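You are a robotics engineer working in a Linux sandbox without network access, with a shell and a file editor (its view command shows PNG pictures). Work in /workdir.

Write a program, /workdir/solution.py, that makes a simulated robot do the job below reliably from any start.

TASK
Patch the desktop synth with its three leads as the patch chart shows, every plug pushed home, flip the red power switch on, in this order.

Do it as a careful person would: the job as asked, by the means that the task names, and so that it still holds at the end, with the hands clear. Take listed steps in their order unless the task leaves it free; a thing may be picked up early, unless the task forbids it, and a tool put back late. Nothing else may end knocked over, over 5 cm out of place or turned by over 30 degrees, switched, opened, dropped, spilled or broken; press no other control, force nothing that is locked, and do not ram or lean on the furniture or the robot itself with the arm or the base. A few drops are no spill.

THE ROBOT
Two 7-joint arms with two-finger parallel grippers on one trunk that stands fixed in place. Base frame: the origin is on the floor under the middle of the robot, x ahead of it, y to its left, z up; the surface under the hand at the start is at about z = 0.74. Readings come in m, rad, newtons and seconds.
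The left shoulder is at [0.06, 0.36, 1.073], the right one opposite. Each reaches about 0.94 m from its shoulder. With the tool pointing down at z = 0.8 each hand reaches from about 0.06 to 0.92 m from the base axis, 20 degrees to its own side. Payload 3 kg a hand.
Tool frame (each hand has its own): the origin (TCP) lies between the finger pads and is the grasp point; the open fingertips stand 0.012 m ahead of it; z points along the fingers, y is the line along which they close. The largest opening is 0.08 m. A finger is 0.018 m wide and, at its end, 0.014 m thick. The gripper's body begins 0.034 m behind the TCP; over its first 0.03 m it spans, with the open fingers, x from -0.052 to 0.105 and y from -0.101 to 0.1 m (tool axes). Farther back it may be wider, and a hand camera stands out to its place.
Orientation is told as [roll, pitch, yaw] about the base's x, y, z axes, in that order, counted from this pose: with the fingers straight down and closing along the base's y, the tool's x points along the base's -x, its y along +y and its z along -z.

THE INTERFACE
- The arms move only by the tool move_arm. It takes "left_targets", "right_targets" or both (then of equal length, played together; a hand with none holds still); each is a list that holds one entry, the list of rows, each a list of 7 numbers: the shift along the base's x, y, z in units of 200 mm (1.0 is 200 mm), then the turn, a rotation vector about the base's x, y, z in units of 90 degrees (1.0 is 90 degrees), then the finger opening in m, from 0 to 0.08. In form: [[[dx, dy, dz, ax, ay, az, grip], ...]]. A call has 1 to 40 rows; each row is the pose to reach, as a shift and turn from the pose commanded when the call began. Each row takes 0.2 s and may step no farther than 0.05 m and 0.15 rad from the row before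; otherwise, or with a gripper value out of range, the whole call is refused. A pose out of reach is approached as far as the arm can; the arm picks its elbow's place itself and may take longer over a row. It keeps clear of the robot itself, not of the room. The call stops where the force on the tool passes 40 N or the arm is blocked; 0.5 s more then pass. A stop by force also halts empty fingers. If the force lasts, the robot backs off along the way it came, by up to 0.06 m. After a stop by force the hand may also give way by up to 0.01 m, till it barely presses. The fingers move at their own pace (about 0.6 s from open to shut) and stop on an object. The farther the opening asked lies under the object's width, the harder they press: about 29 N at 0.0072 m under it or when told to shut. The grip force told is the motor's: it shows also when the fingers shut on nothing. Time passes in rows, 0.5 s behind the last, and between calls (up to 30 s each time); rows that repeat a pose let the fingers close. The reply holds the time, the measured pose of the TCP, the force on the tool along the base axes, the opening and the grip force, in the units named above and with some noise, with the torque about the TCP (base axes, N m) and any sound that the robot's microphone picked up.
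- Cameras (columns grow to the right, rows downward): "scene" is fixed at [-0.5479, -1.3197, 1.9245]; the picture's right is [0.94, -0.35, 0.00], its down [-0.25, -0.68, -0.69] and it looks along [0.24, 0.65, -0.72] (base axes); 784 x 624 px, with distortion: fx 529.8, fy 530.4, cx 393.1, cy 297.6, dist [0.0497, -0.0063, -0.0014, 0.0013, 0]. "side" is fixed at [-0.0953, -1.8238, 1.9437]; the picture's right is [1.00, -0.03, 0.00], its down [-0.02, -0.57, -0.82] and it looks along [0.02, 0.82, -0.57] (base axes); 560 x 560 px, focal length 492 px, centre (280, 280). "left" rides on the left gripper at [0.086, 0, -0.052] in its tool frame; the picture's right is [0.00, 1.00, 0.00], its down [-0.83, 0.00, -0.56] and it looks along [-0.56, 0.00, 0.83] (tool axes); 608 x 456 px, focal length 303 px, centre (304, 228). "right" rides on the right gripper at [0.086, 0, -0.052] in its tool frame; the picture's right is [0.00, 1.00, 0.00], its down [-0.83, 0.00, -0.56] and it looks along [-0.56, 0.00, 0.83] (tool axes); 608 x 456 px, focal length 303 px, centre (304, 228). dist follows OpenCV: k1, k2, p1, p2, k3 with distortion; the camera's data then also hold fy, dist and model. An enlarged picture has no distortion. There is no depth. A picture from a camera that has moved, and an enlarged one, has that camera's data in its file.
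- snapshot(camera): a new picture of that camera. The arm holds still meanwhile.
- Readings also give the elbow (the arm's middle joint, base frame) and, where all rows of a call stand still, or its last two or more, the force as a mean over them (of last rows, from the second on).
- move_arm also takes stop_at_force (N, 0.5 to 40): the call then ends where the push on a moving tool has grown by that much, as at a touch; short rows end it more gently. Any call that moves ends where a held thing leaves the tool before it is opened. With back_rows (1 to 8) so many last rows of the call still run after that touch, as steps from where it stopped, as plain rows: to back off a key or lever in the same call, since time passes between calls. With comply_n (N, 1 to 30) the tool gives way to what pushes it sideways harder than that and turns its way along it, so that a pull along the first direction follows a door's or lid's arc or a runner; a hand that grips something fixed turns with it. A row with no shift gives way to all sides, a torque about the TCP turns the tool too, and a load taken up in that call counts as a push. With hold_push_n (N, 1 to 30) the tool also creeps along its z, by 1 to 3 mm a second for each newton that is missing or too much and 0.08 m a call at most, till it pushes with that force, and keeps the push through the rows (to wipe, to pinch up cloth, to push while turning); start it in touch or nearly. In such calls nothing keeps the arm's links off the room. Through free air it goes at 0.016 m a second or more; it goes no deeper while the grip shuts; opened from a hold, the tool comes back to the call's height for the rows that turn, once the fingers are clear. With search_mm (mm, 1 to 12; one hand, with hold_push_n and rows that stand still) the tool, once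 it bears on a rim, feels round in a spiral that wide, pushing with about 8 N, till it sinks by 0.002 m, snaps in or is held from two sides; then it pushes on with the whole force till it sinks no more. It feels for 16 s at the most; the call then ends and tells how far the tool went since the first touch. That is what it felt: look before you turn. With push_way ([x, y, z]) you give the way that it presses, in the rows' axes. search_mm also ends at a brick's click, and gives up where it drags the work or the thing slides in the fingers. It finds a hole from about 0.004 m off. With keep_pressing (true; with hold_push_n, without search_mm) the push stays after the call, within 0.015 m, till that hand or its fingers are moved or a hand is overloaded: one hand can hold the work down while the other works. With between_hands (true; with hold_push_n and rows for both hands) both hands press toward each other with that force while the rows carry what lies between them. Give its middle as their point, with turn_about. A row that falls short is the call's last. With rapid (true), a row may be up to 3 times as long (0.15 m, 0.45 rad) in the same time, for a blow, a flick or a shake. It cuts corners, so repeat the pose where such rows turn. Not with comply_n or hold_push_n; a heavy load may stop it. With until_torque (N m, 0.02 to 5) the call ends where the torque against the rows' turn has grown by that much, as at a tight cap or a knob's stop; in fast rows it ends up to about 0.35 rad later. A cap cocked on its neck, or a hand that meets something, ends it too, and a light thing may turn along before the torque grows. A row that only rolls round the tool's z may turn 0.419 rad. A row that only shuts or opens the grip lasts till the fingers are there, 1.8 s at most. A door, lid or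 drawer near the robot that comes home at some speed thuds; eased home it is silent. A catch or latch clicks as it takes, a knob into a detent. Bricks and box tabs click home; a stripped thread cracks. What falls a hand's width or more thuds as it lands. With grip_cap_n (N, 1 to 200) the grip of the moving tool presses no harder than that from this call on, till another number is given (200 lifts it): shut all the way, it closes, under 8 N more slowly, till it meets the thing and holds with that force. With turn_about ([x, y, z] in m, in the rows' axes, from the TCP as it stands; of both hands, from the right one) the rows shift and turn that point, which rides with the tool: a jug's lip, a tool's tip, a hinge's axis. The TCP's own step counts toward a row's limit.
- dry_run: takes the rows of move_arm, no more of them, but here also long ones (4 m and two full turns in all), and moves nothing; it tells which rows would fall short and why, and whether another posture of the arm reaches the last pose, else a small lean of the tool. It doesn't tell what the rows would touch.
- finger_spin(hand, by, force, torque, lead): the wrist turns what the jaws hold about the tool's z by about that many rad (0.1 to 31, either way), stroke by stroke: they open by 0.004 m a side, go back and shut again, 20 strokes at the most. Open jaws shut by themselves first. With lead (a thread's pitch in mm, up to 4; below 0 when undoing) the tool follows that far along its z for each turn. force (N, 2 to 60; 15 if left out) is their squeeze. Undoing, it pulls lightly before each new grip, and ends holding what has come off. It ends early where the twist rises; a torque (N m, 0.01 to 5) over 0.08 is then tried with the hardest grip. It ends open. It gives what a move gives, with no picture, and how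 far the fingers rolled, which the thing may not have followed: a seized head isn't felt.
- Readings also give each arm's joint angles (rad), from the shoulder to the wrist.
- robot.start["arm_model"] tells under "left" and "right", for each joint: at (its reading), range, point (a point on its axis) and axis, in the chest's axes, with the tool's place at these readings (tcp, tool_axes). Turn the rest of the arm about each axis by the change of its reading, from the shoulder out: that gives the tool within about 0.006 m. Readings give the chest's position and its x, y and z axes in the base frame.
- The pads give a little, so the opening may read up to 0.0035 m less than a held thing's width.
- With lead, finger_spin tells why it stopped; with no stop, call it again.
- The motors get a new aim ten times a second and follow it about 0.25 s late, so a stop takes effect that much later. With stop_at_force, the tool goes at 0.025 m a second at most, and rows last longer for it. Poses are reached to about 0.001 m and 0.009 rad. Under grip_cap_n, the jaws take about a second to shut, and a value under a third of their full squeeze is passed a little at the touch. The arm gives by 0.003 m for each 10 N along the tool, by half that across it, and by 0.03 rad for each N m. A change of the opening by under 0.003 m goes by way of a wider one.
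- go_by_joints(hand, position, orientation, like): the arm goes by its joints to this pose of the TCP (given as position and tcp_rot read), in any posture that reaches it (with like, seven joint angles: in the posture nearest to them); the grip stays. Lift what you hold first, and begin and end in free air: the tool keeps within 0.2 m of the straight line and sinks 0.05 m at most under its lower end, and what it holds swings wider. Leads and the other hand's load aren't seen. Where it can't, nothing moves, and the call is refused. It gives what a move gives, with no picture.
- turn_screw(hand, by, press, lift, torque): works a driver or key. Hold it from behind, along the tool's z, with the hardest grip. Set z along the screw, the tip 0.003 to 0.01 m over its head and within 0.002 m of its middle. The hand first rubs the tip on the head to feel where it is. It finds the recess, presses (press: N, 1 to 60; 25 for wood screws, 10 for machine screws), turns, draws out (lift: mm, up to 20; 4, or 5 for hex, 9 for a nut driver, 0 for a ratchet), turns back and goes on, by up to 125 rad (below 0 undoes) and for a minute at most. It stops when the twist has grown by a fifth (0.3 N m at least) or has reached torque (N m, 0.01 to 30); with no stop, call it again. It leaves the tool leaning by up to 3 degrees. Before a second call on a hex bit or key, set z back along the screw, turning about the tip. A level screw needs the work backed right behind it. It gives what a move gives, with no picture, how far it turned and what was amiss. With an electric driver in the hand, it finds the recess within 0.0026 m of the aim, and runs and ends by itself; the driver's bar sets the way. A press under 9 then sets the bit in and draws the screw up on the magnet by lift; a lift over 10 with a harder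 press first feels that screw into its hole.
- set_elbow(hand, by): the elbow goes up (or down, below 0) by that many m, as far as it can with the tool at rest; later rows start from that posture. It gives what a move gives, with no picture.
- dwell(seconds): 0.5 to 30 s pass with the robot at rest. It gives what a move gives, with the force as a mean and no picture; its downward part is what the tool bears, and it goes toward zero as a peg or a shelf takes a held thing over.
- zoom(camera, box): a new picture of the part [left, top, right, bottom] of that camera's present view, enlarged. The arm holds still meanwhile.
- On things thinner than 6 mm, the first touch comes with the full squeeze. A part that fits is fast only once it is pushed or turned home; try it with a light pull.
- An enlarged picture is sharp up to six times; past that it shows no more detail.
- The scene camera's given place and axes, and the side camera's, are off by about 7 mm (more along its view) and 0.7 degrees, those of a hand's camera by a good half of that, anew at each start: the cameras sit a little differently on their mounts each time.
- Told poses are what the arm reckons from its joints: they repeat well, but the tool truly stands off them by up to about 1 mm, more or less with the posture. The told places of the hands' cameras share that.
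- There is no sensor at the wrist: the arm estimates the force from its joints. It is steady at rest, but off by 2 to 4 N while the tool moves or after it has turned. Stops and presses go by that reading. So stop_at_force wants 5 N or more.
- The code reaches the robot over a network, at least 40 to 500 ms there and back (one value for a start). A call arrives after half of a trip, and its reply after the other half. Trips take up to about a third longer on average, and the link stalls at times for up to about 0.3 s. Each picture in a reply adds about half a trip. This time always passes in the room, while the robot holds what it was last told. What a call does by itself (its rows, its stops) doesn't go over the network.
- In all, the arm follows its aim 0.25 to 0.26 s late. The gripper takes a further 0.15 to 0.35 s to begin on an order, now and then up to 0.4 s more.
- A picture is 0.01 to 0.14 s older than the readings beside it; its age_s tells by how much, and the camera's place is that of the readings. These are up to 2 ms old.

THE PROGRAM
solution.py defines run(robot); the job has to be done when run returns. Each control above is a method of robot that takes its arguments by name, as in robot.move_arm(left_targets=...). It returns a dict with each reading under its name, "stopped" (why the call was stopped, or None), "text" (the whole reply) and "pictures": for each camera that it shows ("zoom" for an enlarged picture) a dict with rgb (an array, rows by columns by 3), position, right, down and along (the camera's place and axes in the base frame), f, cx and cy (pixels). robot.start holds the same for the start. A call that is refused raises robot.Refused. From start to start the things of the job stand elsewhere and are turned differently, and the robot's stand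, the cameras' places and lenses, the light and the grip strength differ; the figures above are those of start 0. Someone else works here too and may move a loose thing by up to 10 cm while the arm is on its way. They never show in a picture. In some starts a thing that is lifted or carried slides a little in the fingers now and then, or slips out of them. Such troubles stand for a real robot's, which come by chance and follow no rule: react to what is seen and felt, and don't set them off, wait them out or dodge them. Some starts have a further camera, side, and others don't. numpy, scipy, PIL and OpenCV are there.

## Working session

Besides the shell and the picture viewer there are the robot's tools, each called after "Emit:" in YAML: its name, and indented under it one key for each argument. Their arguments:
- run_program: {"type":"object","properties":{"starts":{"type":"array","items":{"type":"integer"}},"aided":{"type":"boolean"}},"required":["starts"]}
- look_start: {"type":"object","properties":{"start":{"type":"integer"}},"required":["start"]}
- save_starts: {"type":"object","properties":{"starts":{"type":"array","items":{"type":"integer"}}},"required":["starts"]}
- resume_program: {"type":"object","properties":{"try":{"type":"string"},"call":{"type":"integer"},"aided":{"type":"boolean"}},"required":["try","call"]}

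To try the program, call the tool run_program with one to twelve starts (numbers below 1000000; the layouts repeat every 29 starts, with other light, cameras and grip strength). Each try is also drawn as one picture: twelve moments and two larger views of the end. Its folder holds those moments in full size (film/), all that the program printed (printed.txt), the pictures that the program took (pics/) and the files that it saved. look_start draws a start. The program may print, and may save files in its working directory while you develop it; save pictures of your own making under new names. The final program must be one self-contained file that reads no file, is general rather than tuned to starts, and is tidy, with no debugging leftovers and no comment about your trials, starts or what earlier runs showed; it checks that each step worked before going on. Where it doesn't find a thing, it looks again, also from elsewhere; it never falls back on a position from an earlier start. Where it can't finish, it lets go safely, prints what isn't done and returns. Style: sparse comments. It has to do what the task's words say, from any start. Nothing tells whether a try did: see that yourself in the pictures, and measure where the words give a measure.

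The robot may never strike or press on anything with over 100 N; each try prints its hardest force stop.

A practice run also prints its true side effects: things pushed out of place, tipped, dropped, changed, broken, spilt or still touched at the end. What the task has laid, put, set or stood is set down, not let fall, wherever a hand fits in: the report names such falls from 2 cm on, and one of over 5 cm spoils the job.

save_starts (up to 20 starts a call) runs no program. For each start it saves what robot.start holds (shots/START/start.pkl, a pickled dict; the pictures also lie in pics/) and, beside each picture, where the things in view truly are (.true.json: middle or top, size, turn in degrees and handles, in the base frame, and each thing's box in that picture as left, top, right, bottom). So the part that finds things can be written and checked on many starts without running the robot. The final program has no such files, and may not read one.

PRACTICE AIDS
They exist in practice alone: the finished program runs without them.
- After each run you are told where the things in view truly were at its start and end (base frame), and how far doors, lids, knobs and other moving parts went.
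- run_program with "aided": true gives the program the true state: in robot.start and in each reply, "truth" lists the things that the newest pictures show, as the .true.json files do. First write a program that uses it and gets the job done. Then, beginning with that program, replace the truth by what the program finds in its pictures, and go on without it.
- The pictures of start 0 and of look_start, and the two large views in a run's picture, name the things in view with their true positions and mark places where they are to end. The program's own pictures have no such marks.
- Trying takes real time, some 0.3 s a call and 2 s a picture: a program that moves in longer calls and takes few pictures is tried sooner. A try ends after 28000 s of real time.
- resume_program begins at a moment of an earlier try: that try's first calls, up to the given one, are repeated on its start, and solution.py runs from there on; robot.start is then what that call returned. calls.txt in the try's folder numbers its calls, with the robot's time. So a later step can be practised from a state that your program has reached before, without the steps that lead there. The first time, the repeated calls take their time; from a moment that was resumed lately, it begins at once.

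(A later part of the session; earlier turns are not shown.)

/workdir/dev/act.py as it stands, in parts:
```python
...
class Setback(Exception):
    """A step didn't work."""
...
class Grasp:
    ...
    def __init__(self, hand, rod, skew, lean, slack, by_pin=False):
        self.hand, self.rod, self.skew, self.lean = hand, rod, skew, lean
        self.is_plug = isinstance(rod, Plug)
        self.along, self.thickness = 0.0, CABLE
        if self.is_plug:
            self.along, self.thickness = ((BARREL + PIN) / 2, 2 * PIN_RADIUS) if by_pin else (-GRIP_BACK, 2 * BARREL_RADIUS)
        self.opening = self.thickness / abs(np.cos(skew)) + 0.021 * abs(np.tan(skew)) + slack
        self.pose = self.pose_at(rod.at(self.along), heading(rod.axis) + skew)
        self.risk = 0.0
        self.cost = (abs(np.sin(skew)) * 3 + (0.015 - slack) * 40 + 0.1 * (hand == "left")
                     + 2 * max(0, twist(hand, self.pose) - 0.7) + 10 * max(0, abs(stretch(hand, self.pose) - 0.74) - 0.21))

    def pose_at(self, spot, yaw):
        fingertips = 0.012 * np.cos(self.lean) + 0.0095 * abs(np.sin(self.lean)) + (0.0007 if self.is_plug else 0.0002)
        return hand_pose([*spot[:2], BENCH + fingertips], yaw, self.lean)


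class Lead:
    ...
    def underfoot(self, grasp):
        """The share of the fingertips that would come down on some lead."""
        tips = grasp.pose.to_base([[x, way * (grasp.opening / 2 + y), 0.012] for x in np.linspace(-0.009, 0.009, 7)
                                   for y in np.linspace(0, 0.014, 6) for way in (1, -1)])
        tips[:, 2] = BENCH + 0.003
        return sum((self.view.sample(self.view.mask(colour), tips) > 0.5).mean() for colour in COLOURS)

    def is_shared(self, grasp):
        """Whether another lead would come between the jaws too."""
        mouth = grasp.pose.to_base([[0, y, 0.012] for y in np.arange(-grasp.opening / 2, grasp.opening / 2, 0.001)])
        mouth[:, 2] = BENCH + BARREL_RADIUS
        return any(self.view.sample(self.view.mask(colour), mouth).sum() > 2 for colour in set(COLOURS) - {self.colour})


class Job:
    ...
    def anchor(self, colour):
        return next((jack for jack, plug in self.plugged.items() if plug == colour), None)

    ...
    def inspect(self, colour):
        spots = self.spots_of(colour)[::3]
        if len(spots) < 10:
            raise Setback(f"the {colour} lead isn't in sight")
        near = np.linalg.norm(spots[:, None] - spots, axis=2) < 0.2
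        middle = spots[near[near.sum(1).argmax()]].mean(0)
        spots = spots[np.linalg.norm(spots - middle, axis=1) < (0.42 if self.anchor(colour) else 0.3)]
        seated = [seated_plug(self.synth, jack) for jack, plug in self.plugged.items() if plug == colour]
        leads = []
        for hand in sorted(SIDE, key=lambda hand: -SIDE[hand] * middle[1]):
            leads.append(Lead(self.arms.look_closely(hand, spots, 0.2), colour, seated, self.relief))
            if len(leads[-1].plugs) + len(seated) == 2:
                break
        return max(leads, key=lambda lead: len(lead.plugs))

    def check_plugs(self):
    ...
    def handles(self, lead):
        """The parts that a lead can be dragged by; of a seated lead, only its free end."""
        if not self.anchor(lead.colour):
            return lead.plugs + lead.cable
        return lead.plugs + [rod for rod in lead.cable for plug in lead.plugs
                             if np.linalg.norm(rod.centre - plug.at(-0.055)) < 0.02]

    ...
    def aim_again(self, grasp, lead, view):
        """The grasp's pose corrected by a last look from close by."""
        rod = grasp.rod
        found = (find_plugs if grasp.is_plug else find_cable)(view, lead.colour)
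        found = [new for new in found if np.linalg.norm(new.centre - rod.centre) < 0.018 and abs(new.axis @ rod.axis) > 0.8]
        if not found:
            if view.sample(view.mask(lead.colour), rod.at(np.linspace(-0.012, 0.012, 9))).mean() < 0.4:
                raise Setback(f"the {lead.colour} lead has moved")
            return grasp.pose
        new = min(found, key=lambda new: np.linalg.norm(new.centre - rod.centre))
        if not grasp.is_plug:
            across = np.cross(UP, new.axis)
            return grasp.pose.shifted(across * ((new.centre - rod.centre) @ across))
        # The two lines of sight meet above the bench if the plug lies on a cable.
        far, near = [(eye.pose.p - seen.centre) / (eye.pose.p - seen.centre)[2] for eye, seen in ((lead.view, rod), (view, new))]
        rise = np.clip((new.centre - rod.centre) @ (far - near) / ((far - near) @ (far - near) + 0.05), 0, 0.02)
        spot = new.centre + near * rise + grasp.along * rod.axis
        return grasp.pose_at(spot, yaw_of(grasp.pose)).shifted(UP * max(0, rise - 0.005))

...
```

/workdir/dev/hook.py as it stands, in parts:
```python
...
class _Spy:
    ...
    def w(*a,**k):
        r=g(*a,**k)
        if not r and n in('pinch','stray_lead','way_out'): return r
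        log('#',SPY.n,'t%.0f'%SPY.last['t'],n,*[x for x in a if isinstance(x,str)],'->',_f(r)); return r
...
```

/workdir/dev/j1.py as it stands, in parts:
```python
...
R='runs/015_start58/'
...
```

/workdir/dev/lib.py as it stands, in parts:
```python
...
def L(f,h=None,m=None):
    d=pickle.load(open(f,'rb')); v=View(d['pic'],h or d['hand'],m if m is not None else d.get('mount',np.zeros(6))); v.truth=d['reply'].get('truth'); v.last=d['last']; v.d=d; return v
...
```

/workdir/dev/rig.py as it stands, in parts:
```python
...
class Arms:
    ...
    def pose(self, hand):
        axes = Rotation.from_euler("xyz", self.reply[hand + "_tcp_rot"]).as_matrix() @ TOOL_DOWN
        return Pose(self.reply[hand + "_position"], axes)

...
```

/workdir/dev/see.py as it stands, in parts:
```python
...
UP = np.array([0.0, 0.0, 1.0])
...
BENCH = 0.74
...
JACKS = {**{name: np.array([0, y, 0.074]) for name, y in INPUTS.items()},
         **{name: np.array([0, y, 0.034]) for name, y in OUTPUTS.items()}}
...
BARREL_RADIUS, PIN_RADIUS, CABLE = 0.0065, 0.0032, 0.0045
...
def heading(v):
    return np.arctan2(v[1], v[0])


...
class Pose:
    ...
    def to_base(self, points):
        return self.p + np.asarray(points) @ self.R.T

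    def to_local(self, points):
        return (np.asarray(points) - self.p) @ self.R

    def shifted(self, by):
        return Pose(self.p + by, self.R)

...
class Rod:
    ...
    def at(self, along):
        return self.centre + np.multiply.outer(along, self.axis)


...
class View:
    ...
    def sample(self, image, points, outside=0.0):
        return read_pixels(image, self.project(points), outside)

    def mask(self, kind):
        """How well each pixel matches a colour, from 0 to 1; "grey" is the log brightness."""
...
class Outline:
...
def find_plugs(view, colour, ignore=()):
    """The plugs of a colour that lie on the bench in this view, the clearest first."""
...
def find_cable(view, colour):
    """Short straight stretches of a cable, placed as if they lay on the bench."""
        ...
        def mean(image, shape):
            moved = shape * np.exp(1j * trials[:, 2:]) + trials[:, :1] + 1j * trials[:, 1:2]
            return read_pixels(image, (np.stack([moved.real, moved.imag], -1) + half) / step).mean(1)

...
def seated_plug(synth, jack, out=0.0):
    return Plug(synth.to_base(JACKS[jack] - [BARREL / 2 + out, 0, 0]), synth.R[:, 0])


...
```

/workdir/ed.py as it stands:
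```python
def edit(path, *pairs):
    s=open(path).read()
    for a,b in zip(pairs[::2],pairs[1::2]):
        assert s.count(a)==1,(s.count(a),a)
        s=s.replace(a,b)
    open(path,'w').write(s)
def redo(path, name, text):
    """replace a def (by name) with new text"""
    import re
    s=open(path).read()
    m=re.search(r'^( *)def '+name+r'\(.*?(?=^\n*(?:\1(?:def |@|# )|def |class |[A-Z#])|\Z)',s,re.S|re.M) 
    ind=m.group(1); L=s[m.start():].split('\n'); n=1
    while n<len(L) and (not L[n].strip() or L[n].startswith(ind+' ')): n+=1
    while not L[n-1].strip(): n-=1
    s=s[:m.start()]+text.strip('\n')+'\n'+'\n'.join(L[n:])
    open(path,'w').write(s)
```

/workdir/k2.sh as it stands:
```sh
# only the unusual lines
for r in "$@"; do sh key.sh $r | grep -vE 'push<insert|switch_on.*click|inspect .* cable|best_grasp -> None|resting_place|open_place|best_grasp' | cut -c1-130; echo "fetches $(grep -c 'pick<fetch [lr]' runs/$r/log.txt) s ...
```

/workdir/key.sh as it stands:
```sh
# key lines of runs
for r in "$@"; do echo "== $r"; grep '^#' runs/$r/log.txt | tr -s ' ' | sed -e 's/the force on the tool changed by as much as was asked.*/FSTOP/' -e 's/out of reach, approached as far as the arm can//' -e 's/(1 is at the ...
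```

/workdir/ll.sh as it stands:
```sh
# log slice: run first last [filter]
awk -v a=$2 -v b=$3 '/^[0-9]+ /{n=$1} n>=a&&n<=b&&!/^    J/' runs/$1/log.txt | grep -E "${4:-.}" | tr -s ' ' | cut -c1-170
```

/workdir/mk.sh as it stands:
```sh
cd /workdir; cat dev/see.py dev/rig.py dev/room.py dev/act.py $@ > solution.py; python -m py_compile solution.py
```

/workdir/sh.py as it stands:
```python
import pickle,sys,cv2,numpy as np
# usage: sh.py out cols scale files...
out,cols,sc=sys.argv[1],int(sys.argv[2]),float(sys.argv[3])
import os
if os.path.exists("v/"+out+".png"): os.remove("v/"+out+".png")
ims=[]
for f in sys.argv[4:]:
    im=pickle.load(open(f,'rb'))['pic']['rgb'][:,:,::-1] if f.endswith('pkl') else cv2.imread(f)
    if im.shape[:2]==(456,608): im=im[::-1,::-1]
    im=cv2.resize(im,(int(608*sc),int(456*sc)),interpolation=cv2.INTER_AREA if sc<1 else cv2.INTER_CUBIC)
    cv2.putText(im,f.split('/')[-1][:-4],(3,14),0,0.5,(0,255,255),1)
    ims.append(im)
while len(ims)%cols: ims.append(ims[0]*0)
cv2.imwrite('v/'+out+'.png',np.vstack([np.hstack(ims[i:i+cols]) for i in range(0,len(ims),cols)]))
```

```bash
cd /workdir; tail runs/024_*/printed.txt | grep -v '^$'; sh k2.sh $(ls runs | grep ^024_)
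```

```text
==> runs/024_start351/printed.txt <==
==> runs/024_start352/printed.txt <==
==> runs/024_start355/printed.txt <==
==> runs/024_start357/printed.txt <==
==> runs/024_start358/printed.txt <==
==> runs/024_start377/printed.txt <==
==> runs/024_start383/printed.txt <==
==> runs/024_start390/printed.txt <==
Stopped: the yellow lead isn't in the fingers
Not done: the yellow plug in FILTER IN, the power switch
== 024_start351
PLAN [(0, 4), (3, 3)]
35 FAULT at [-140, -55, 159]-0
36 _haul<bring !! ['heard: thud']
42 SETBACK the green lead isn't in the fingers check_hold<_haul
114 put_down<fetch !! ["stopped in row 11 (right hand): FSTOP
164 t420 pinch -> R[19, 147, 2]180/-0
183 put_down<free !! ["stopped in row 11 (left hand): FSTOP
234 t632 stray_lead green -> purple ['P[-204, -58, 6]135/0'] cable16
266 FAULT at [-100, -93, 150]-0
273 SETBACK the green lead isn't in the fingers check_hold<_haul
421 out  -0.0009 -0.0015 -0.0011 0.0013 0.0034 -0.0005 -0.0004 -0.0016 -0.0005 0.0013 -0.0004 -0.0005
fetches 8 snaps 6
== 024_start352
PLAN [(0, 4), (3, 3)]
55 FAULT at [-140, -56, 159]-0
56 _haul<bring !! ['heard: thud']
62 SETBACK the green lead isn't in the fingers check_hold<_haul
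222 FAULT at [-100, -93, 151]0
229 SETBACK the green lead isn't in the fingers check_hold<_haul
348 out  -0.0019 -0.0018 -0.0018 -0.0001 -0.0003 -0.0002
fetches 4 snaps 6
== 024_start355
PLAN [(2, 4), (5, 2)]
160 FAULT at [-141, -164, 380]0
161 _haul<bring !! ['heard: thud, thud']
167 SETBACK the purple lead isn't in the fingers check_hold<_haul
231 t566 stray_lead green -> yellow ['P[-207, 61, 7]-170/0'] cable22
253 t623 way_out -> [0. 0. 0.] [-0. -0. -0.]
258 straddle<pick !! ["stopped in row 8 (right hand): FSTOP
262 SETBACK the hand met something straddle<pick
288 t711 way_out -> [0. 0. 0.] [-0. 0. -0.]
294 straddle<pick !! ["stopped in row 11 (left hand): FSTOP
367 t904 fit_held_plug purple -> P[-71, 5, 107]0/25 0.93816686
381 t932 way_out -> [0. 0. 0.] [-0. 0. -0.]
392 FAULT at [-200, 174, 139]-19
393 _haul<bring !! ['heard: thud']
399 SETBACK the yellow lead isn't in the fingers check_hold<_haul
441 out  -0.0012 -0.0015 0.0005 -0.0001 -0.0002 -0.0004
fetches 12 snaps 6
== 024_start357
24 t37 pinch -> R[7, -141, 2]180/0
30 pick<free !! ['stopped in row 1 (right hand): the held thing left the tool; the commanded pose is now the measured one']
52 t108 pinch -> R[2, -138, 2]-180/-0
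PLAN [(2, 3), (5, 4)]
191 straddle<pick !! ["stopped in row 11 (left hand): FSTOP
197 FAULT at [-139, 260, 380]0
198 _haul<bring !! ['heard: thud']
204 SETBACK the purple lead isn't in the fingers check_hold<_haul
359 FAULT at [-100, -57, 150]-0
366 SETBACK the yellow lead isn't in the fingers check_hold<_haul
372 t860 way_out -> [0. 0. 0.] [-0. 0. -0.]
419 out  -0.0017 -0.0014 -0.0012 0.0038 0.0033 -0.0002 -0.0008 -0.0014 inf -0.0001 -0.0003 -0.0002
fetches 4 snaps 6
== 024_start358
PLAN [(1, 3), (4, 5)]
73 FAULT at [-140, -221, 380]-0
74 _haul<bring !! ['heard: thud']
80 SETBACK the yellow lead isn't in the fingers check_hold<_haul
211 t528 way_out -> [0. 0. 0.] [-0. 0. -0.]
265 FAULT at [-80, 5, 103]1
272 SETBACK the purple lead isn't in the fingers check_hold<_haul
284 SETBACK the purple lead has moved aim_again<straddle
292 SETBACK the purple lead has moved aim_again<straddle
302 straddle<pick !! ["stopped in row 9 (right hand): FSTOP
306 SETBACK the hand met something straddle<pick
319 SETBACK the hand met something straddle<pick
427 out  -0.0018 -0.0012 -0.0014 0.0047 0.0007 -0.0003 -0.0016 -0.0014 -0.0005 0.0011 0.0006 -0.0002
fetches 6 snaps 6
== 024_start377
PLAN [(1, 3), (4, 5)]
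76 FAULT at [-139, -276, 379]0
77 _haul<bring !! ['heard: thud']
83 SETBACK the yellow lead isn't in the fingers check_hold<_haul
214 FAULT at [-80, 6, 103]-0
221 SETBACK the purple lead isn't in the fingers check_hold<_haul
331 out  -0.0018 -0.0007 -0.0017 0.0002 -0.0003 0.0001
fetches 2 snaps 6
== 024_start383
PLAN [(1, 6), (4, 2)]
76 FAULT at [-80, 95, 122]-0
77 _haul<measure !! ['heard: thud']
83 SETBACK the yellow lead isn't in the fingers check_hold<_haul
110 enter<insert !! ["stopped in row 12 (right hand): FSTOP
112 t253 enter right OSC OUT -> False
118 enter<insert !! ["stopped in row 12 (right hand): FSTOP
120 t267 enter right OSC OUT -> False
194 bring<patch !! ["stopped in row 12 (left hand): FSTOP
232 FAULT at [-154, -258, 140]-70
233 _haul<bring !! ['heard: thud']
239 SETBACK the purple lead isn't in the fingers check_hold<_haul
331 out  0.0005 -0.0018 -0.0006 0.0001 0.0049 0.0001 0.0006 -0.0020 -0.0004 -0.0001 -0.0004 0.0001
fetches 0 snaps 6
== 024_start390
PLAN [(2, 7), (5, 6)]
147 FAULT at [-68, -124, 43]0
154 SETBACK the purple lead isn't in the fingers check_hold<_haul
293 FAULT at [-68, -58, 83]0
300 SETBACK the yellow lead isn't in the fingers check_hold<_haul
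313 straddle<comb !! ["stopped in row 11 (right hand): FSTOP
317 SETBACK the hand met something straddle<comb
329 comb<fetch !! ["stopped in row 19 (right hand): FSTOP
337 t751 way_out -> [0. 0. 0.] [-0. 0. -0.]
340 SETBACK the yellow lead has moved aim_again<straddle
349 SETBACK the yellow lead has moved aim_again<straddle
357 SETBACK the yellow lead has moved aim_again<straddle
362 t798 way_out -> [0. 0. 0.] [-0. 0. -0.]
367 SETBACK the yellow lead has moved aim_again<straddle
378 straddle<pick !! ["stopped in row 11 (left hand): FSTOP
382 SETBACK the hand met something straddle<pick
391 straddle<pick !! ["stopped in row 11 (left hand): FSTOP
397 SETBACK the yellow lead isn't in the fingers check_hold<pick
fetches 4 snaps 5
```

```bash
cd /workdir && sh ll.sh 024_start390 294 398 'T yel|inspect|best_gr|zoom'; sh ll.sh 024_start358 266 345 'T pur|inspect .*->|best_gr|zoom'; python sh.py a 4 0.65 runs/024_start390/p{305,337,340,349,376}.pkl runs/024_start358/p{281,284,292}.pkl; grep -n "^def find_plugs" -B48 -A32 dev/see.py
```

```text
 T yellow [([0.644, 0.029, 0.762], -68.0, -32), ([0.7, 0.182, 0.774], 0.0, 0)]
307 zoom left inspect<patch
308 zoom right inspect<patch
# 308 t681 inspect yellow -> yellow [] cable21
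# 308 t681 best_grasp -> None
# 308 t681 best_grasp -> None
# 308 t681 best_grasp -> G(right R[-167, 58, 2]37/-0 skew0 lean6 op20 c0.6)
311 zoom right straddle<comb
 T yellow [([0.636, 0.021, 0.764], -66.0, -31), ([0.7, 0.182, 0.774], 0.0, 0)]
 T yellow [([0.637, 0.022, 0.763], -66.0, -32), ([0.7, 0.182, 0.774], 0.0, 0)]
 T yellow [([0.638, 0.024, 0.762], -69.0, -32), ([0.7, 0.182, 0.774], 0.0, 0)]
 T yellow [([0.638, 0.024, 0.762], -70.0, -32), ([0.7, 0.182, 0.774], 0.0, 0)]
321 zoom left inspect<patch
322 zoom right inspect<patch
# 322 t714 inspect yellow -> yellow [] cable18
# 322 t714 best_grasp -> None
# 322 t714 best_grasp -> None
# 322 t714 best_grasp -> G(right R[-119, 50, 2]31/0 skew0 lean30 op20 c0.8)
325 zoom right straddle<comb
 T yellow [([0.636, 0.021, 0.762], -60.0, -30), ([0.7, 0.182, 0.774], 0.0, 0)]
 T yellow [([0.633, 0.017, 0.759], -57.0, -23), ([0.7, 0.182, 0.774], 0.0, 0)]
 T yellow [([0.633, 0.019, 0.757], -56.0, -24), ([0.7, 0.182, 0.774], 0.0, 0)]
 T yellow [([0.593, 0.026, 0.783], -35.0, 3), ([0.7, 0.182, 0.774], 0.0, 0)]
 T yellow [([0.588, 0.034, 0.787], -29.0, 14), ([0.7, 0.182, 0.774], 0.0, 0)]
 T yellow [([0.587, 0.029, 0.785], -33.0, 4), ([0.7, 0.182, 0.774], 0.0, 0)]
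 T yellow [([0.591, 0.025, 0.781], -40.0, -1), ([0.7, 0.182, 0.774], 0.0, 0)]
 T yellow [([0.593, 0.019, 0.774], -53.0, -12), ([0.7, 0.182, 0.774], 0.0, 0)]
337 zoom left inspect<patch
# 337 t751 inspect yellow -> yellow ['P[-109, -84, 7]-47/-7'] cable20
# 337 t751 best_grasp -> G(left P[-109, -84, 7]-47/-7 skew10 lean30 op32 c3.5)
340 zoom left straddle<pick
345 zoom left inspect<patch
# 345 t767 inspect yellow -> yellow ['P[-106, -79, 6]-48/-7'] cable20
# 345 t767 best_grasp -> G(right P[-106, -79, 6]-48/-7 skew10 lean30 op24 c3.1)
# 345 t767 best_grasp -> G(left R[-142, -31, 2]121/-0 skew205 lean30 op30 c2.5)
349 zoom left straddle<pick
354 zoom left inspect<patch
# 354 t783 inspect yellow -> yellow ['P[-98, -74, 7]-50/-6'] cable17
# 354 t783 best_grasp -> G(right P[-98, -74, 7]-50/-6 skew20 lean30 op36 c4.1)
# 354 t783 best_grasp -> G(right R[-135, -22, 2]121/-0 skew-25 lean30 op30 c2.1)
357 zoom right straddle<pick
362 zoom left inspect<patch
# 362 t798 inspect yellow -> yellow ['P[-109, -84, 7]-47/-7'] cable20
# 362 t798 best_grasp -> G(right P[-109, -84, 7]-47/-7 skew10 lean30 op32 c3.7)
367 zoom right straddle<pick
372 zoom left inspect<patch
# 372 t816 inspect yellow -> yellow ['P[-106, -80, 6]-49/-6'] cable19
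# 372 t816 best_grasp -> G(right P[-106, -80, 6]-49/-6 skew20 lean30 op36 c4.0)
# 372 t816 best_grasp -> G(left R[-136, -42, 2]127/-0 skew180 lean30 op20 c1.1)
376 zoom left straddle<pick
 T yellow [([0.603, 0.021, 0.754], -51.0, -17), ([0.7, 0.182, 0.774], 0.0, 0)]
 T yellow [([0.605, 0.021, 0.751], -50.0, -13), ([0.7, 0.182, 0.774], 0.0, 0)]
 T yellow [([0.606, 0.022, 0.751], -49.0, -13), ([0.7, 0.182, 0.774], 0.0, 0)]
 T yellow [([0.602, 0.021, 0.754], -51.0, -19), ([0.7, 0.182, 0.774], 0.0, 0)]
 T yellow [([0.603, 0.022, 0.754], -51.0, -17), ([0.7, 0.182, 0.774], 0.0, 0)]
 T yellow [([0.596, 0.02, 0.762], -50.0, -16), ([0.7, 0.182, 0.774], 0.0, 0)]
386 zoom left inspect<patch
# 386 t849 inspect yellow -> yellow ['P[-102, -72, 7]-48/-0'] cable17
# 386 t849 best_grasp -> G(left P[-102, -72, 7]-48/-0 skew10 lean30 op32 c4.0)
# 386 t849 best_grasp -> G(left R[-141, -20, 2]121/-0 skew180 lean30 op20 c2.1)
389 zoom left straddle<pick
 T yellow [([0.595, 0.019, 0.765], -50.0, -14), ([0.7, 0.182, 0.774], 0.0, 0)]
 T yellow [([0.596, 0.017, 0.767], -51.0, -12), ([0.7, 0.182, 0.774], 0.0, 0)]
 T yellow [([0.595, 0.018, 0.765], -50.0, -14), ([0.7, 0.182, 0.774], 0.0, 0)]
 T yellow [([0.596, 0.017, 0.764], -52.0, -14), ([0.7, 0.182, 0.774], 0.0, 0)]
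 T purple [([0.776, -0.108, 0.774], 4.0, 0), ([0.705, 0.019, 0.78], 60.0, -3)]
279 zoom left inspect<stray_lead
# 279 t686 inspect yellow -> yellow ['P[-159, 239, 7]78/0'] cable23
280 zoom right inspect<patch
# 280 t686 inspect purple -> purple ['P[-49, 12, 7]56/6'] cable24
# 280 t686 best_grasp -> None
# 280 t686 best_grasp -> G(right R[-75, -29, 2]61/-0 skew-50 lean30 op47 c3.5)
284 zoom right straddle<pick
289 zoom right inspect<patch
# 289 t705 inspect purple -> purple ['P[-60, 25, 7]53/5'] cable24
# 289 t705 best_grasp -> None
# 289 t705 best_grasp -> G(right R[-91, -19, 2]61/-0 skew-50 lean30 op47 c3.1)
292 zoom right straddle<pick
297 zoom right inspect<patch
# 297 t722 inspect purple -> purple ['P[-55, 19, 7]54/0'] cable22
# 297 t722 best_grasp -> None
# 297 t722 best_grasp -> G(right R[-95, -43, 2]61/-0 skew-25 lean30 op30 c3.1)
300 zoom right straddle<pick
 T purple [([0.776, -0.108, 0.774], 4.0, 0), ([0.706, 0.018, 0.769], 45.0, 16)]
 T purple [([0.776, -0.108, 0.774], 4.0, 0), ([0.706, 0.017, 0.767], 42.0, 18)]
 T purple [([0.776, -0.108, 0.774], 4.0, 0), ([0.706, 0.017, 0.768], 42.0, 17)]
 T purple [([0.776, -0.108, 0.774], 4.0, 0), ([0.706, 0.017, 0.771], 48.0, 12)]
 T purple [([0.776, -0.108, 0.774], 4.0, 0), ([0.704, 0.017, 0.771], 47.0, 11)]
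 T purple [([0.776, -0.108, 0.774], 4.0, 0), ([0.703, 0.016, 0.748], 67.0, -9)]
310 zoom right inspect<patch
# 310 t754 inspect purple -> purple ['P[-75, -2, 7]49/-7'] cable20
# 310 t754 best_grasp -> G(right P[-75, -2, 7]49/-7 skew-30 lean30 op42 c2.2)
313 zoom right straddle<pick
 T purple [([0.776, -0.108, 0.774], 4.0, 0), ([0.705, 0.015, 0.748], 63.0, -8)]
 T purple [([0.776, -0.108, 0.774], 4.0, 0), ([0.707, 0.012, 0.749], 65.0, -9)]
 T purple [([0.776, -0.108, 0.774], 4.0, 0), ([0.703, 0.01, 0.75], 66.0, -12)]
323 zoom right inspect<patch
# 323 t785 inspect purple -> purple ['P[-74, -3, 7]56/-0'] cable21
# 323 t785 best_grasp -> None
# 323 t785 best_grasp -> G(left R[-99, -43, 2]61/-0 skew-25 lean30 op30 c3.1)
327 zoom left straddle<pick
 T purple [([0.776, -0.108, 0.774], 4.0, 0), ([0.703, 0.008, 0.75], 67.0, -11)]
 T purple [([0.776, -0.108, 0.774], 4.0, 0), ([0.707, 0.006, 0.748], 67.0, -8)]
 T purple [([0.776, -0.108, 0.774], 4.0, 0), ([0.728, -0.007, 0.749], 44.0, -9)]
 T purple [([0.776, -0.108, 0.774], 4.0, 0), ([0.728, -0.006, 0.748], 45.0, -9)]
 T purple [([0.776, -0.108, 0.774], 4.0, 0), ([0.728, -0.006, 0.842], 45.0, -9)]
 T purple [([0.776, -0.108, 0.774], 4.0, 0), ([0.626, -0.015, 0.843], 45.0, -9)]
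 T purple [([0.776, -0.108, 0.774], 4.0, 0), ([0.637, -0.149, 0.842], 46.0, -9)]
 T purple [([0.776, -0.108, 0.774], 4.0, 0), ([0.637, -0.149, 0.766], 46.0, -9)]
 T purple [([0.776, -0.108, 0.774], 4.0, 0), ([0.637, -0.149, 0.749], 46.0, -9)]
 T purple [([0.776, -0.108, 0.774], 4.0, 0), ([0.668, -0.17, 0.748], 10.0, -5)]
 T purple [([0.776, -0.108, 0.774], 4.0, 0), ([0.666, -0.173, 0.753], 6.0, -16)]
 T purple [([0.776, -0.108, 0.774], 4.0, 0), ([0.677, -0.182, 0.748], 2.0, -6)]
344 zoom right inspect<patch
# 344 t847 inspect purple -> purple ['P[-123, -191, 7]-2/-1'] cable23
# 344 t847 best_grasp -> G(right P[-123, -191, 7]-2/-1 skew0 lean30 op28 c0.0)
371-
372-    `spread` is the doubt about the guess: along it, across it, in height, in yaw and in pitch.
373-    """
374-    across = unit(np.cross(UP, guess.axis))
375-
376-    def varied(change):
377-        along, aside, rise, yaw, pitch = change * spread
378-        return Plug(guess.at(along) + aside * across + rise * UP,
379-                    direction(heading(guess.axis) + yaw, np.arcsin(guess.axis[2]) + pitch))
380-
381-    def misfit(change):
382-        plug = varied(change)
383-        return np.concatenate([outline(view, plug).distance(edges) / noise for view, outline, edges, noise in seen])
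384-
385-    change = np.zeros(5)
386-    for share in (1.0, 0.6, 0.3, 0.15):
387-        plug, seen, expected = varied(change), [], 0
388-        for view in views:
389-            scale = view.f / max(view.pose.to_local(plug.centre)[2], 0.03)
390-            barrel, boot = barrel_outline(view, plug), boot_outline(view, plug)
391-            from_behind = (plug.centre - view.pose.p) @ plug.axis > 0
392-            cover = boot if from_behind else Outline(view, *(plug.ring(BARREL / 2 + d, PIN_RADIUS) for d in (0, PIN)))
393-            points, normals = barrel.walk(60)
394-            parts = [(barrel_outline, points, normals, cover.distance(points) > 0.0008 * scale)]
395-            if from_behind:
396-                points, normals = boot.walk(30)
397-                parts.append((boot_outline, points, -normals, barrel.distance(points) < -0.0015 * scale))
398-            for outline, points, normals, clear in parts:
399-                if clear.any():
400-                    edges = colour_edges(view, colour, points[clear], normals[clear], max(2, share * reach * scale))
401-                    seen.append((view, outline, edges, 0.5 + 0.00015 * scale))
402-                    expected += clear.sum()
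403-        if not seen:
404-            return guess, 0.0
405-        change = least_squares(lambda c: np.r_[misfit(c), c], change, loss="cauchy", f_scale=1 + 4 * share).x
406-    return varied(change), np.sum(np.abs(misfit(change)) < 2) / expected
407-
408-
409-def patch(alongs, asides):
410-    """A flat pattern of points, given in millimetres, in every one of the HEADINGS."""
411-    return np.array([[a, b, 0] for a in alongs for b in asides]) * 0.001 @ HEADINGS.transpose(0, 2, 1)
412-
413-
414-def bench_grid(step, height):
415-    return plane_grid(BENCH_CORNER + UP * height, np.eye(3)[1], np.eye(3)[0],
416-                      np.arange(0, 1.4, step), np.arange(0, 0.9, step))
417-
418-
419:def find_plugs(view, colour, ignore=()):
420-    """The plugs of a colour that lie on the bench in this view, the clearest first."""
421-    mask = view.mask(colour).copy()
422-    for plug in ignore:
423-        if view.pose.to_local(plug.centre)[2] > 0.04:
424-            hull = Outline(view, plug.ring(-0.02, 0.009), plug.ring(0.02, 0.009))
425-            cv2.fillConvexPoly(mask, hull.corners.round().astype(np.int32), 0)
426-    grid = bench_grid(0.001, BARREL_RADIUS)
427-    plan = view.sample(mask, grid)
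428-    thick = (cv2.GaussianBlur(plan, (0, 0), 5) > 0.56).astype(np.uint8)
429-    count, labels, stats, _ = cv2.connectedComponentsWithStats(thick)
430-    inside = patch(range(-15, 16, 3), (-4, 0, 4))
431-    flanks = patch(range(-15, 16, 3), (-9, 9))
432-    ends = patch((-23, -20, 20, 23), (-5, -2, 2, 5))
433-    found = []
434-    for i in range(1, count):
435-        if not 20 < stats[i, cv2.CC_STAT_AREA] < 2500:
436-            continue
437-        spots = grid[::2, ::2][labels[::2, ::2] == i]
438-        if not len(spots):
439-            continue
440-        scores = sum(weight * view.sample(mask, spots[:, None, None] + part).mean(-1)
441-                     for weight, part in ((1, inside), (-0.6, flanks), (-0.5, ends)))
442-        while scores.max() > 0.4:
443-            spot, angle = np.unravel_index(scores.argmax(), scores.shape)
444-            centre = spots[spot]
445-            scores[np.linalg.norm(spots - centre, axis=1) < 0.012] = 0
446-            tails = [(tail_score(view, colour, Plug(centre, way * HEADINGS[angle][:, 0])), way) for way in (1, -1)]
447-            tail, way = max(tails)
448-            if tail < 0.9:
449-                continue
450-            plug, quality = fit_plug([view], colour, Plug(centre, way * HEADINGS[angle][:, 0]),
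451-                                     np.array([0.003, 0.003, 0.0002, 0.15, 0.01]), 0.003)Traceback (most recent call last):
  File "/workdir/sh.py", line 8, in <module>
    im=pickle.load(open(f,'rb'))['pic']['rgb'][:,:,::-1] if f.endswith('pkl') else cv2.imread(f)
                   ~~~~^^^^^^^^
FileNotFoundError: [Errno 2] No such file or directory: 'runs/024_start358/p281.pkl'
```

```bash
cd /workdir && python sh.py a 4 0.65 runs/024_start390/p{307,337,340,376}.pkl runs/024_start358/p{280,284,300,310}.pkl; sed -n 451,522p dev/see.py; grep -n "^class View" -A62 dev/see.py | grep -vE '^[0-9]+-$' | cut -d- -f2-
```

```text
                                     np.array([0.003, 0.003, 0.0002, 0.15, 0.01]), 0.003)
            if quality > 0.4 and all(np.linalg.norm(plug.centre - other.centre) > 0.011 for _, other in found):
                found.append((quality + tail, plug))
    return [plug for _, plug in sorted(found, key=lambda item: -item[0])]


def tail_score(view, colour, plug):
    """Up to 1 for a black boot behind the barrel plus up to 1 for a cable behind that."""
    across = unit(np.cross(UP, plug.axis))
    boot = plug.at(-np.array([0.022, 0.024, 0.026]))
    bright = np.log(view.rgb.max(2) + 8)
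    beside = max(np.median(view.sample(bright, boot + way * 0.011 * across)) for way in (1, -1))
    dark = np.clip((beside - view.sample(bright, boot, 9.0).mean() - 0.2) / 0.6, 0, 1)
    fan = plug.at(-np.array([0.033, 0.036, 0.039, 0.042]))[:, None] + np.linspace(-0.005, 0.005, 11)[:, None] * across
    return dark + min(1.0, 2 * view.sample(view.mask(colour), fan).max(1).mean())


def find_cable(view, colour):
    """Short straight stretches of a cable, placed as if they lay on the bench."""
    mask, grid = view.mask(colour), bench_grid(0.002, 0.002)
    spots = grid[view.sample(mask, grid) > 0.5][:6000]
    if not len(spots):
        return []
    scores = sum(weight * view.sample(mask, spots[:, None, None] + patch(range(-10, 11, 4), asides)).mean(-1)
                 for weight, asides in ((1, (-1, 1)), (-2, (-9, -6, 6, 9))))
    stretches = []
    while scores.max() > 0.55:
        spot, angle = np.unravel_index(scores.argmax(), scores.shape)
        stretches.append(Rod(spots[spot], HEADINGS[angle][:, 0]))
        scores[np.linalg.norm(spots - spots[spot], axis=1) < 0.012] = 0
    return stretches


def fit_held_plug(view, colour, guess):
    """A plug between the fingers, seen from the side, and a score up to 2. It is sought in the guess's upright plane."""
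    step, half = 0.00025, 0.07
    sight = unit(guess.centre - view.pose.p)
    upward = unit(np.cross(guess.axis, sight))
    upward *= np.sign(upward[2])
    span = np.arange(-half, half + step / 2, step)
    grid = plane_grid(guess.centre, guess.axis, upward, span, span)
    mask = view.sample(view.mask(colour), grid)
    shades = np.log(view.sample(view.rgb, grid) + 12)

    def points(alongs, heights):
        return np.array([a + 1j * h for a in alongs for h in heights]) * 0.001

    front = points((11, 13, 15), (-5.5, -3, 0, 3, 5.5))
    rear = points((-15.5, -14), (-5, -3))
    around = np.r_[points((11, 13, 15), (-7.5, 7.5)), points((19, 20), (-5, -2, 0, 2, 5)), points((-20, -24), (-2, 0, 2))]
    pin_edges = points(range(19, 45, 2), (-3.15, 3.15))
    barrel_edges = points((10, 12, 14, 15), (-6.5, 6.5))
    boot_edges = np.r_[points((-20,), (-4.1, 4.1)), points((-23,), (-3.75, 3.75)), points((-26,), (-3.4, 3.4))]

    best = np.zeros(3)
    for blur, widths, counts in ((2.5, (0.012, 0.009, 0.42), (17, 25, 25)), (1.5, (0.002, 0.0015, 0.06), (9, 13, 13)),
                                 (1.0, (0.0005, 0.0004, 0.015), (5, 9, 9))):
        slope = np.linalg.norm(np.gradient(cv2.GaussianBlur(shades, (0, 0), blur), axis=0), axis=2) * blur
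        edge, soft = slope / (slope + 0.15), cv2.GaussianBlur(mask, (0, 0), 1.5 * blur)
        trials = best + np.array(list(itertools.product(*(np.linspace(-w, w, n) for w, n in zip(widths, counts)))))

        def mean(image, shape):
            moved = shape * np.exp(1j * trials[:, 2:]) + trials[:, :1] + 1j * trials[:, 1:2]
            return read_pixels(image, (np.stack([moved.real, moved.imag], -1) + half) / step).mean(1)

        scores = (0.8 * mean(soft, front) + 0.2 * mean(soft, rear) - 0.8 * mean(soft, around)
                  + mean(edge, np.r_[pin_edges, barrel_edges, boot_edges]))
        best = trials[scores.argmax()]
    across = unit(np.cross(UP, guess.axis))
    rise = upward - sight * (upward @ across) / (sight @ across)
    return Plug(guess.at(best[0]) + best[1] * rise, guess.axis + np.tan(best[2]) * rise), scores.max()

94:class View:
    """A hand camera's picture; `mount` is the shift and turn by which the camera sits off its told place."""
    def __init__(self, picture, hand, mount):
        self.rgb = np.asarray(picture["rgb"], np.float32)
        self.hand = hand
        self.f = picture["f"]
        self.centre = np.array([picture["cx"], picture["cy"]]) - 0.5
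        u, _, v = np.linalg.svd(np.column_stack([picture[k] for k in ("right", "down", "along")]))
        self.told = Pose(picture["position"], u @ v)
        self.remount(mount)
        self.masks = {}
    def remount(self, mount):
        self.pose = self.told.nudged(mount)
    def project(self, points):
        local = self.pose.to_local(points)
        return self.centre + self.f * local[..., :2] / np.maximum(local[..., 2:], 1e-4)
    def on_level(self, pixels, z):
        flat = (np.asarray(pixels, float) - self.centre) / self.f
        rays = np.concatenate([flat, np.ones_like(flat[..., :1])], -1) @ self.pose.R.T
        return self.pose.p + rays * (z - self.pose.p[2]) / np.minimum(rays[..., 2:], -1e-4)
    def sample(self, image, points, outside=0.0):
        return read_pixels(image, self.project(points), outside)
    def mask(self, kind):
        """How well each pixel matches a colour, from 0 to 1; "grey" is the log brightness."""
        if kind not in self.masks:
            rgb = cv2.GaussianBlur(self.rgb, (0, 0), 0.6)
            r, g, b = cv2.split(rgb)
            if kind == "grey":
                self.masks[kind] = np.log(rgb.mean(2) + 8)
            else:
                excess, low, high = {
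                    "yellow": (np.minimum(r, 1.3 * g) - 1.9 * b - np.maximum(g - r, 0), 0.2, 0.6),
                    "green": (g - np.maximum(r, b), 0.05, 0.3),
                    "purple": (np.minimum(b, 1.25 * r) - g, 0.12, 0.36),
                    "red": (r - 1.6 * np.maximum(g, b) - np.abs(g - b), 0.0, 0.25),
                }[kind]
                self.masks[kind] = np.clip((excess / (rgb.max(2) + 10) - low) / (high - low), 0, 1)
        return self.masks[kind]
def read_pixels(image, pixels, outside=0.0):
    flat = np.clip(pixels, -1e4, 1e4).astype(np.float32).reshape(-1, 2)
    padded = np.resize(flat, (-(-len(flat) // 256), 256, 2))
    values = cv2.remap(image, padded, None, cv2.INTER_LINEAR, borderValue=(outside,) * 3)
    return values.reshape(-1, *image.shape[2:])[:len(flat)].reshape(*pixels.shape[:-1], *image.shape[2:])
def find_synth(views):
    """Rough pose of the synth, from a red switch on a dark top of the right size."""
    xs, ys = np.linspace(0.008, 0.112, 8), np.linspace(-0.13, 0.13, 16)
    top = np.array([[x, y, SYNTH_HEIGHT] for x in xs for y in ys])
    beyond = np.array([[x, y, z] for y in ys for x, z in ((0, 0.095), (0, 0.085), (0.132, SYNTH_HEIGHT))])
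    best, best_score = None, 1.35
    for view in views:
        grey = view.mask("grey")
        dark = np.clip((np.percentile(grey, 60) - 0.45 - grey) / 0.3, 0, 1).astype(np.float32)
        count, _, stats, centres = cv2.connectedComponentsWithStats((view.mask("red") > 0.5).astype(np.uint8))
```

View /workdir/v/a.png

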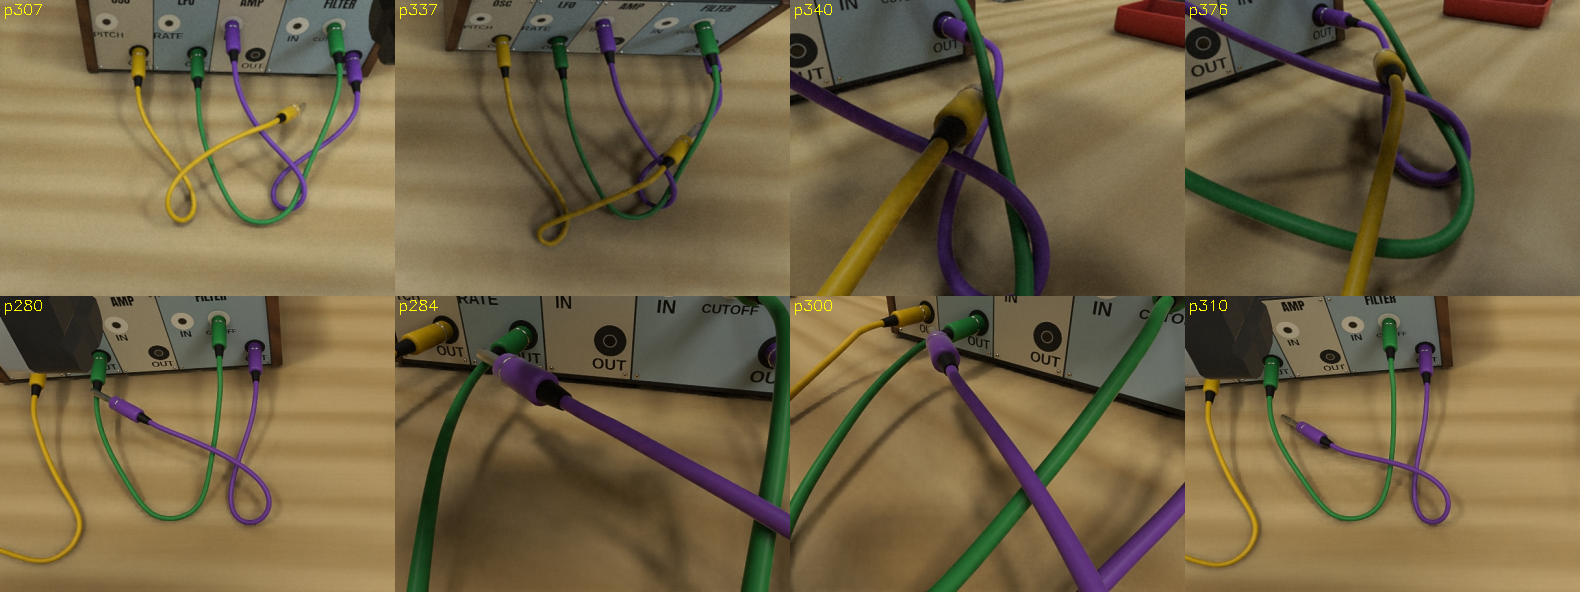

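```bash
cd /workdir && cat dev/lib.py | head -20; cat > dev/j5.py <<'E'
exec(open('dev/lib.py').read())
def raised(view, other, colour, rod):
    sight = (view.pose.p - rod.centre) / (view.pose.p - rod.centre)[2]
    rises = np.arange(0, 0.06, 0.002)
    seen = other.sample(other.mask(colour), rod.centre + rises[:, None] * sight) > 0.4
    if seen[:4].any() or not seen.any(): return 0 if seen.any() else -1
    return int(1000*np.median(rises[seen]))
_fp=fit_plug
def fit_plug(views,c,g,s,r):
    a=_fp(views,c,g,s,r); b=_fp(views,c,g,np.array([0.003,0.003,0.0002,0.15,0.3]),r); print('   q',round(a[1],2),round(b[1],2),np.degrees(np.arcsin(b[0].axis[2])).round()); return a
for run,n,o,c in (('390',307,306,'yellow'),('390',308,305,'yellow'),('390',321,320,'yellow'),('390',337,336,'yellow'),('390',354,353,'yellow'),('358',280,277,'purple'),('358',310,308,'purple')):
    v=L(f'runs/024_start{run}/p{n:03d}.pkl'); w=L(f'runs/024_start{run}/p{o:03d}.pkl'); S=Pose(*v.d['synth'])
    print(run,n,v.hand,w.hand)
    P=find_plugs(v,c,[seated_plug(S,j) for j,k in v.d['plugged'].items() if k==c])
    print('  P',[((S.to_local(p.centre)*1000).round()[:2].tolist(),raised(v,w,c,p)) for p in P])
    print('  R',' '.join('%d,%d:%d'%(*(S.to_local(p.centre)*1000)[:2],raised(v,w,c,p)) for p in sorted(find_cable(v,c),key=lambda r:r.centre[1])))
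E
python dev/j5.py
```

```text
import pickle,glob,time,os
for _f in ('see','rig','room','act'):
    if os.path.exists(f'/workdir/dev/{_f}.py'): exec(compile(open(f'/workdir/dev/{_f}.py').read(),f'/workdir/dev/{_f}.py','exec'))
np.set_printoptions(precision=1,suppress=True,linewidth=200)
def L(f,h=None,m=None):
    d=pickle.load(open(f,'rb')); v=View(d['pic'],h or d['hand'],m if m is not None else d.get('mount',np.zeros(6))); v.truth=d['reply'].get('truth'); v.last=d['last']; v.d=d; return v
def tplugs(truth,col):
    out=[]
    for t in truth or []:
        if t['name']==col+' synth plug':
            d=direction(np.radians(t['yaw']+90),np.radians(t['tilt']-90)); out.append(Plug(np.array(t['centre'])-0.009*d,d))
    return out
def plan_img(views,rel=None):
    g=bench_grid(0.002,0); ims=[v.sample(v.rgb,g) for v in views]
    im=ims[0] if len(ims)==1 else np.where(g[...,1:2]>0,ims[0],ims[1])
    im=np.ascontiguousarray(im[...,::-1].clip(0,255).astype(np.uint8))
    if rel is not None:
        for lo,c in((0.005,(255,255,0)),(0.05,(0,255,0)),(0.15,(255,0,255))):
            cv2.drawContours(im,cv2.findContours((rel.heights>lo).astype(np.uint8),cv2.RETR_LIST,1)[0],-1,c,1)
    return im
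390 307 left right
  P []
  R -63,-40:46 -69,-28:54 -75,-15:52 -86,2:52 -98,20:52 -106,30:49 -156,37:0 -144,39:0 -114,40:42 -168,41:0 -132,44:0 -110,56:19 -140,57:40 -166,57:26 -154,61:33 -98,64:0 -87,72:20 -69,83:24 -53,89:28 -39,93:32 -27,95:33
390 308 right left
   q 0.14 0.15 8.0
   q 0.21 0.2 11.0
  P []
  R -61,-6:52 -66,5:55 -76,26:-1 -84,40:-1 -148,43:-1 -136,48:-1 -168,47:9 -92,52:-1 -120,60:15 -100,62:49 -172,63:18 -109,72:-1 -165,79:26 -123,82:42 -93,82:-1 -137,88:-1 -153,87:-1 -81,92:-1 -61,107:-1 -47,115:-1 -31,121:35 -19,123:-1
390 321 left right
   q 0.31 0.42 -14.0
  P []
  R -79,-61:47 -87,-49:54 -93,-33:51 -99,-21:50 -105,-9:46 -112,2:-1 -120,13:-1 -128,25:-1 -162,37:-1 -138,37:-1 -118,49:-1 -156,51:-1 -170,53:-1 -102,60:0 -87,70:-1 -69,78:-1 -51,83:-1 -39,85:-1
390 337 left right
   q 0.73 0.74 -7.0
  P [([-109.0, -84.0], 35)]
  R -127,-65:42 -135,-56:41 -147,-36:40 -153,-20:34 -160,-6:28 -166,9:-1 -170,21:-1 -176,33:-1 -164,41:-1 -152,45:-1 -180,45:-1 -196,49:-1 -134,56:-1 -184,57:-1 -123,62:-1 -107,70:-1 -93,76:-1 -77,80:-1 -65,83:-1 -53,83:-1 -41,85:-1
390 354 left right
   q 0.74 0.77 -7.0
  P [([-98.0, -74.0], 39)]
  R -88,-81:41 -118,-45:45 -127,-33:44 -135,-22:42 -143,-8:37 -151,5:35 -161,23:26 -168,35:19 -150,47:0 -174,47:15 -196,48:0 -136,55:0 -182,59:12 -122,64:12 -104,74:15 -84,82:20 -66,88:24 -46,93:30 -30,95:33
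358 280 right left
   q 0.33 0.4 9.0
   q 0.93 0.93 6.0
  P [([-49.0, 12.0], 35)]
  R -163,-129:17 -177,-126:0 -151,-126:23 -138,-119:26 -184,-116:0 -52,-121:24 -40,-122:27 -28,-122:28 -68,-117:19 -89,-111:13 -127,-108:32 -103,-106:0 -179,-100:0 -138,-97:0 -166,-95:0 -152,-94:0 -118,-97:35 -110,-88:33 -103,-76:41 -96,-65:41 -89,-53:40 -82,-42:40 -75,-28:42 -68,-17:41
358 310 right left
   q 0.97 0.98 -7.0
   q 0.59 0.58 7.0
  P [([-75.0, -2.0], 0)]
  R -166,-135:22 -178,-132:13 -154,-132:28 -141,-123:34 -182,-113:0 -66,-119:20 -30,-122:28 -44,-121:27 -132,-114:34 -84,-116:16 -98,-112:12 -172,-106:0 -110,-109:10 -155,-104:0 -143,-105:0 -120,-92:30 -115,-81:33 -110,-69:28 -105,-56:20 -100,-40:20 -93,-29:11 -66,6:0
```

```bash
cd /workdir && grep -n "^class Rod" -A26 dev/see.py | cut -d- -f2- && python - <<'E'
from ed import *
edit('dev/see.py','''def fit_held_plug(''','''def perch(view, other, colour, rod):
    """Raise a part of a lead along its line of sight if the other view shows it there and not on the bench."""
    sight = (view.pose.p - rod.centre) / (view.pose.p - rod.centre)[2]
    rises = np.arange(0, 0.06, 0.002)
    seen = other.sample(other.mask(colour), rod.centre + np.outer(rises, sight), 1.0) > 0.4
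    if seen.any() and rises[seen][0] > 0.007:
        rod.rise = np.median(rises[seen])
        rod.centre = rod.centre + rod.rise * sight


def fit_held_plug(''')
edit('dev/act.py','''        self.pose = self.pose_at(rod.at(self.along), heading(rod.axis) + skew)
''','''        self.pose = self.pose_at(rod.at(self.along), heading(rod.axis) + skew).shifted(UP * max(0, rod.rise - 0.006))
''','''        tips[:, 2] = BENCH + 0.003
''','''        tips[:, 2] = BENCH + 0.003 + grasp.rod.rise
''','''        mouth[:, 2] = BENCH + BARREL_RADIUS
''','''        mouth[:, 2] = BENCH + BARREL_RADIUS + grasp.rod.rise
''','''        return max(leads, key=lambda lead: len(lead.plugs))
''','''        lead = max(leads, key=lambda lead: len(lead.plugs))
        if seated and self.viewpoint:
            # An end that has slipped may hang on the other leads' loops.
            other = next(view for view in self.views if view.hand != lead.view.hand)
            for rod in lead.plugs + lead.cable:
                perch(lead.view, other, colour, rod)
        return lead
''','''        return lead.plugs + [rod for rod in lead.cable for plug in lead.plugs
''','''        if not lead.plugs:
            root = self.synth.to_base(JACKS[self.anchor(lead.colour)])
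            return [rod for rod in lead.cable if rod.rise > 0.025 and abs((rod.centre - root) @ self.synth.R[:, 1]) > 0.07]
        return lead.plugs + [rod for rod in lead.cable for plug in lead.plugs
''','''        if not found:
            if view.sample(view.mask(lead.colour), rod.at(np.linspace(-0.012, 0.012, 9))).mean() < 0.4:
                raise Setback(f"the {lead.colour} lead has moved")
            return grasp.pose
''','''        if rod.rise or not found:
            shifts = np.outer(np.linspace(-0.008, 0.008, 17) if rod.rise else 0, np.cross(UP, rod.axis))
            match = view.sample(view.mask(lead.colour), shifts[:, None] + rod.at(np.linspace(-0.012, 0.012, 9))).mean(1)
            if match.max() < 0.4:
                raise Setback(f"the {lead.colour} lead has moved")
            return grasp.pose.shifted(np.average(shifts, axis=0, weights=match))
''')
E
```

```text
72:class Rod:
    def __init__(self, centre, axis):
        self.centre = np.array(centre, float)
        self.axis = unit(np.array(axis, float))

    def at(self, along):
        return self.centre + np.multiply.outer(along, self.axis)


class Plug(Rod):
    """The middle of a plug's barrel and the way its pin points."""

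    @property
    def tip(self):
        return self.at(BARREL / 2 + PIN)

    def ring(self, along, radius):
        across = unit(np.cross(UP, self.axis))
        angles = np.linspace(0, 2 * np.pi, 48, endpoint=False)[:, None]
        return self.at(along) + radius * (np.cos(angles) * across + np.sin(angles) * np.cross(self.axis, across))


class View:
    """A hand camera's picture; `mount` is the shift and turn by which the camera sits off its told place."""

    def __init__(self, picture, hand, mount):
        self.rgb = np.asarray(picture["rgb"], np.float32)
```

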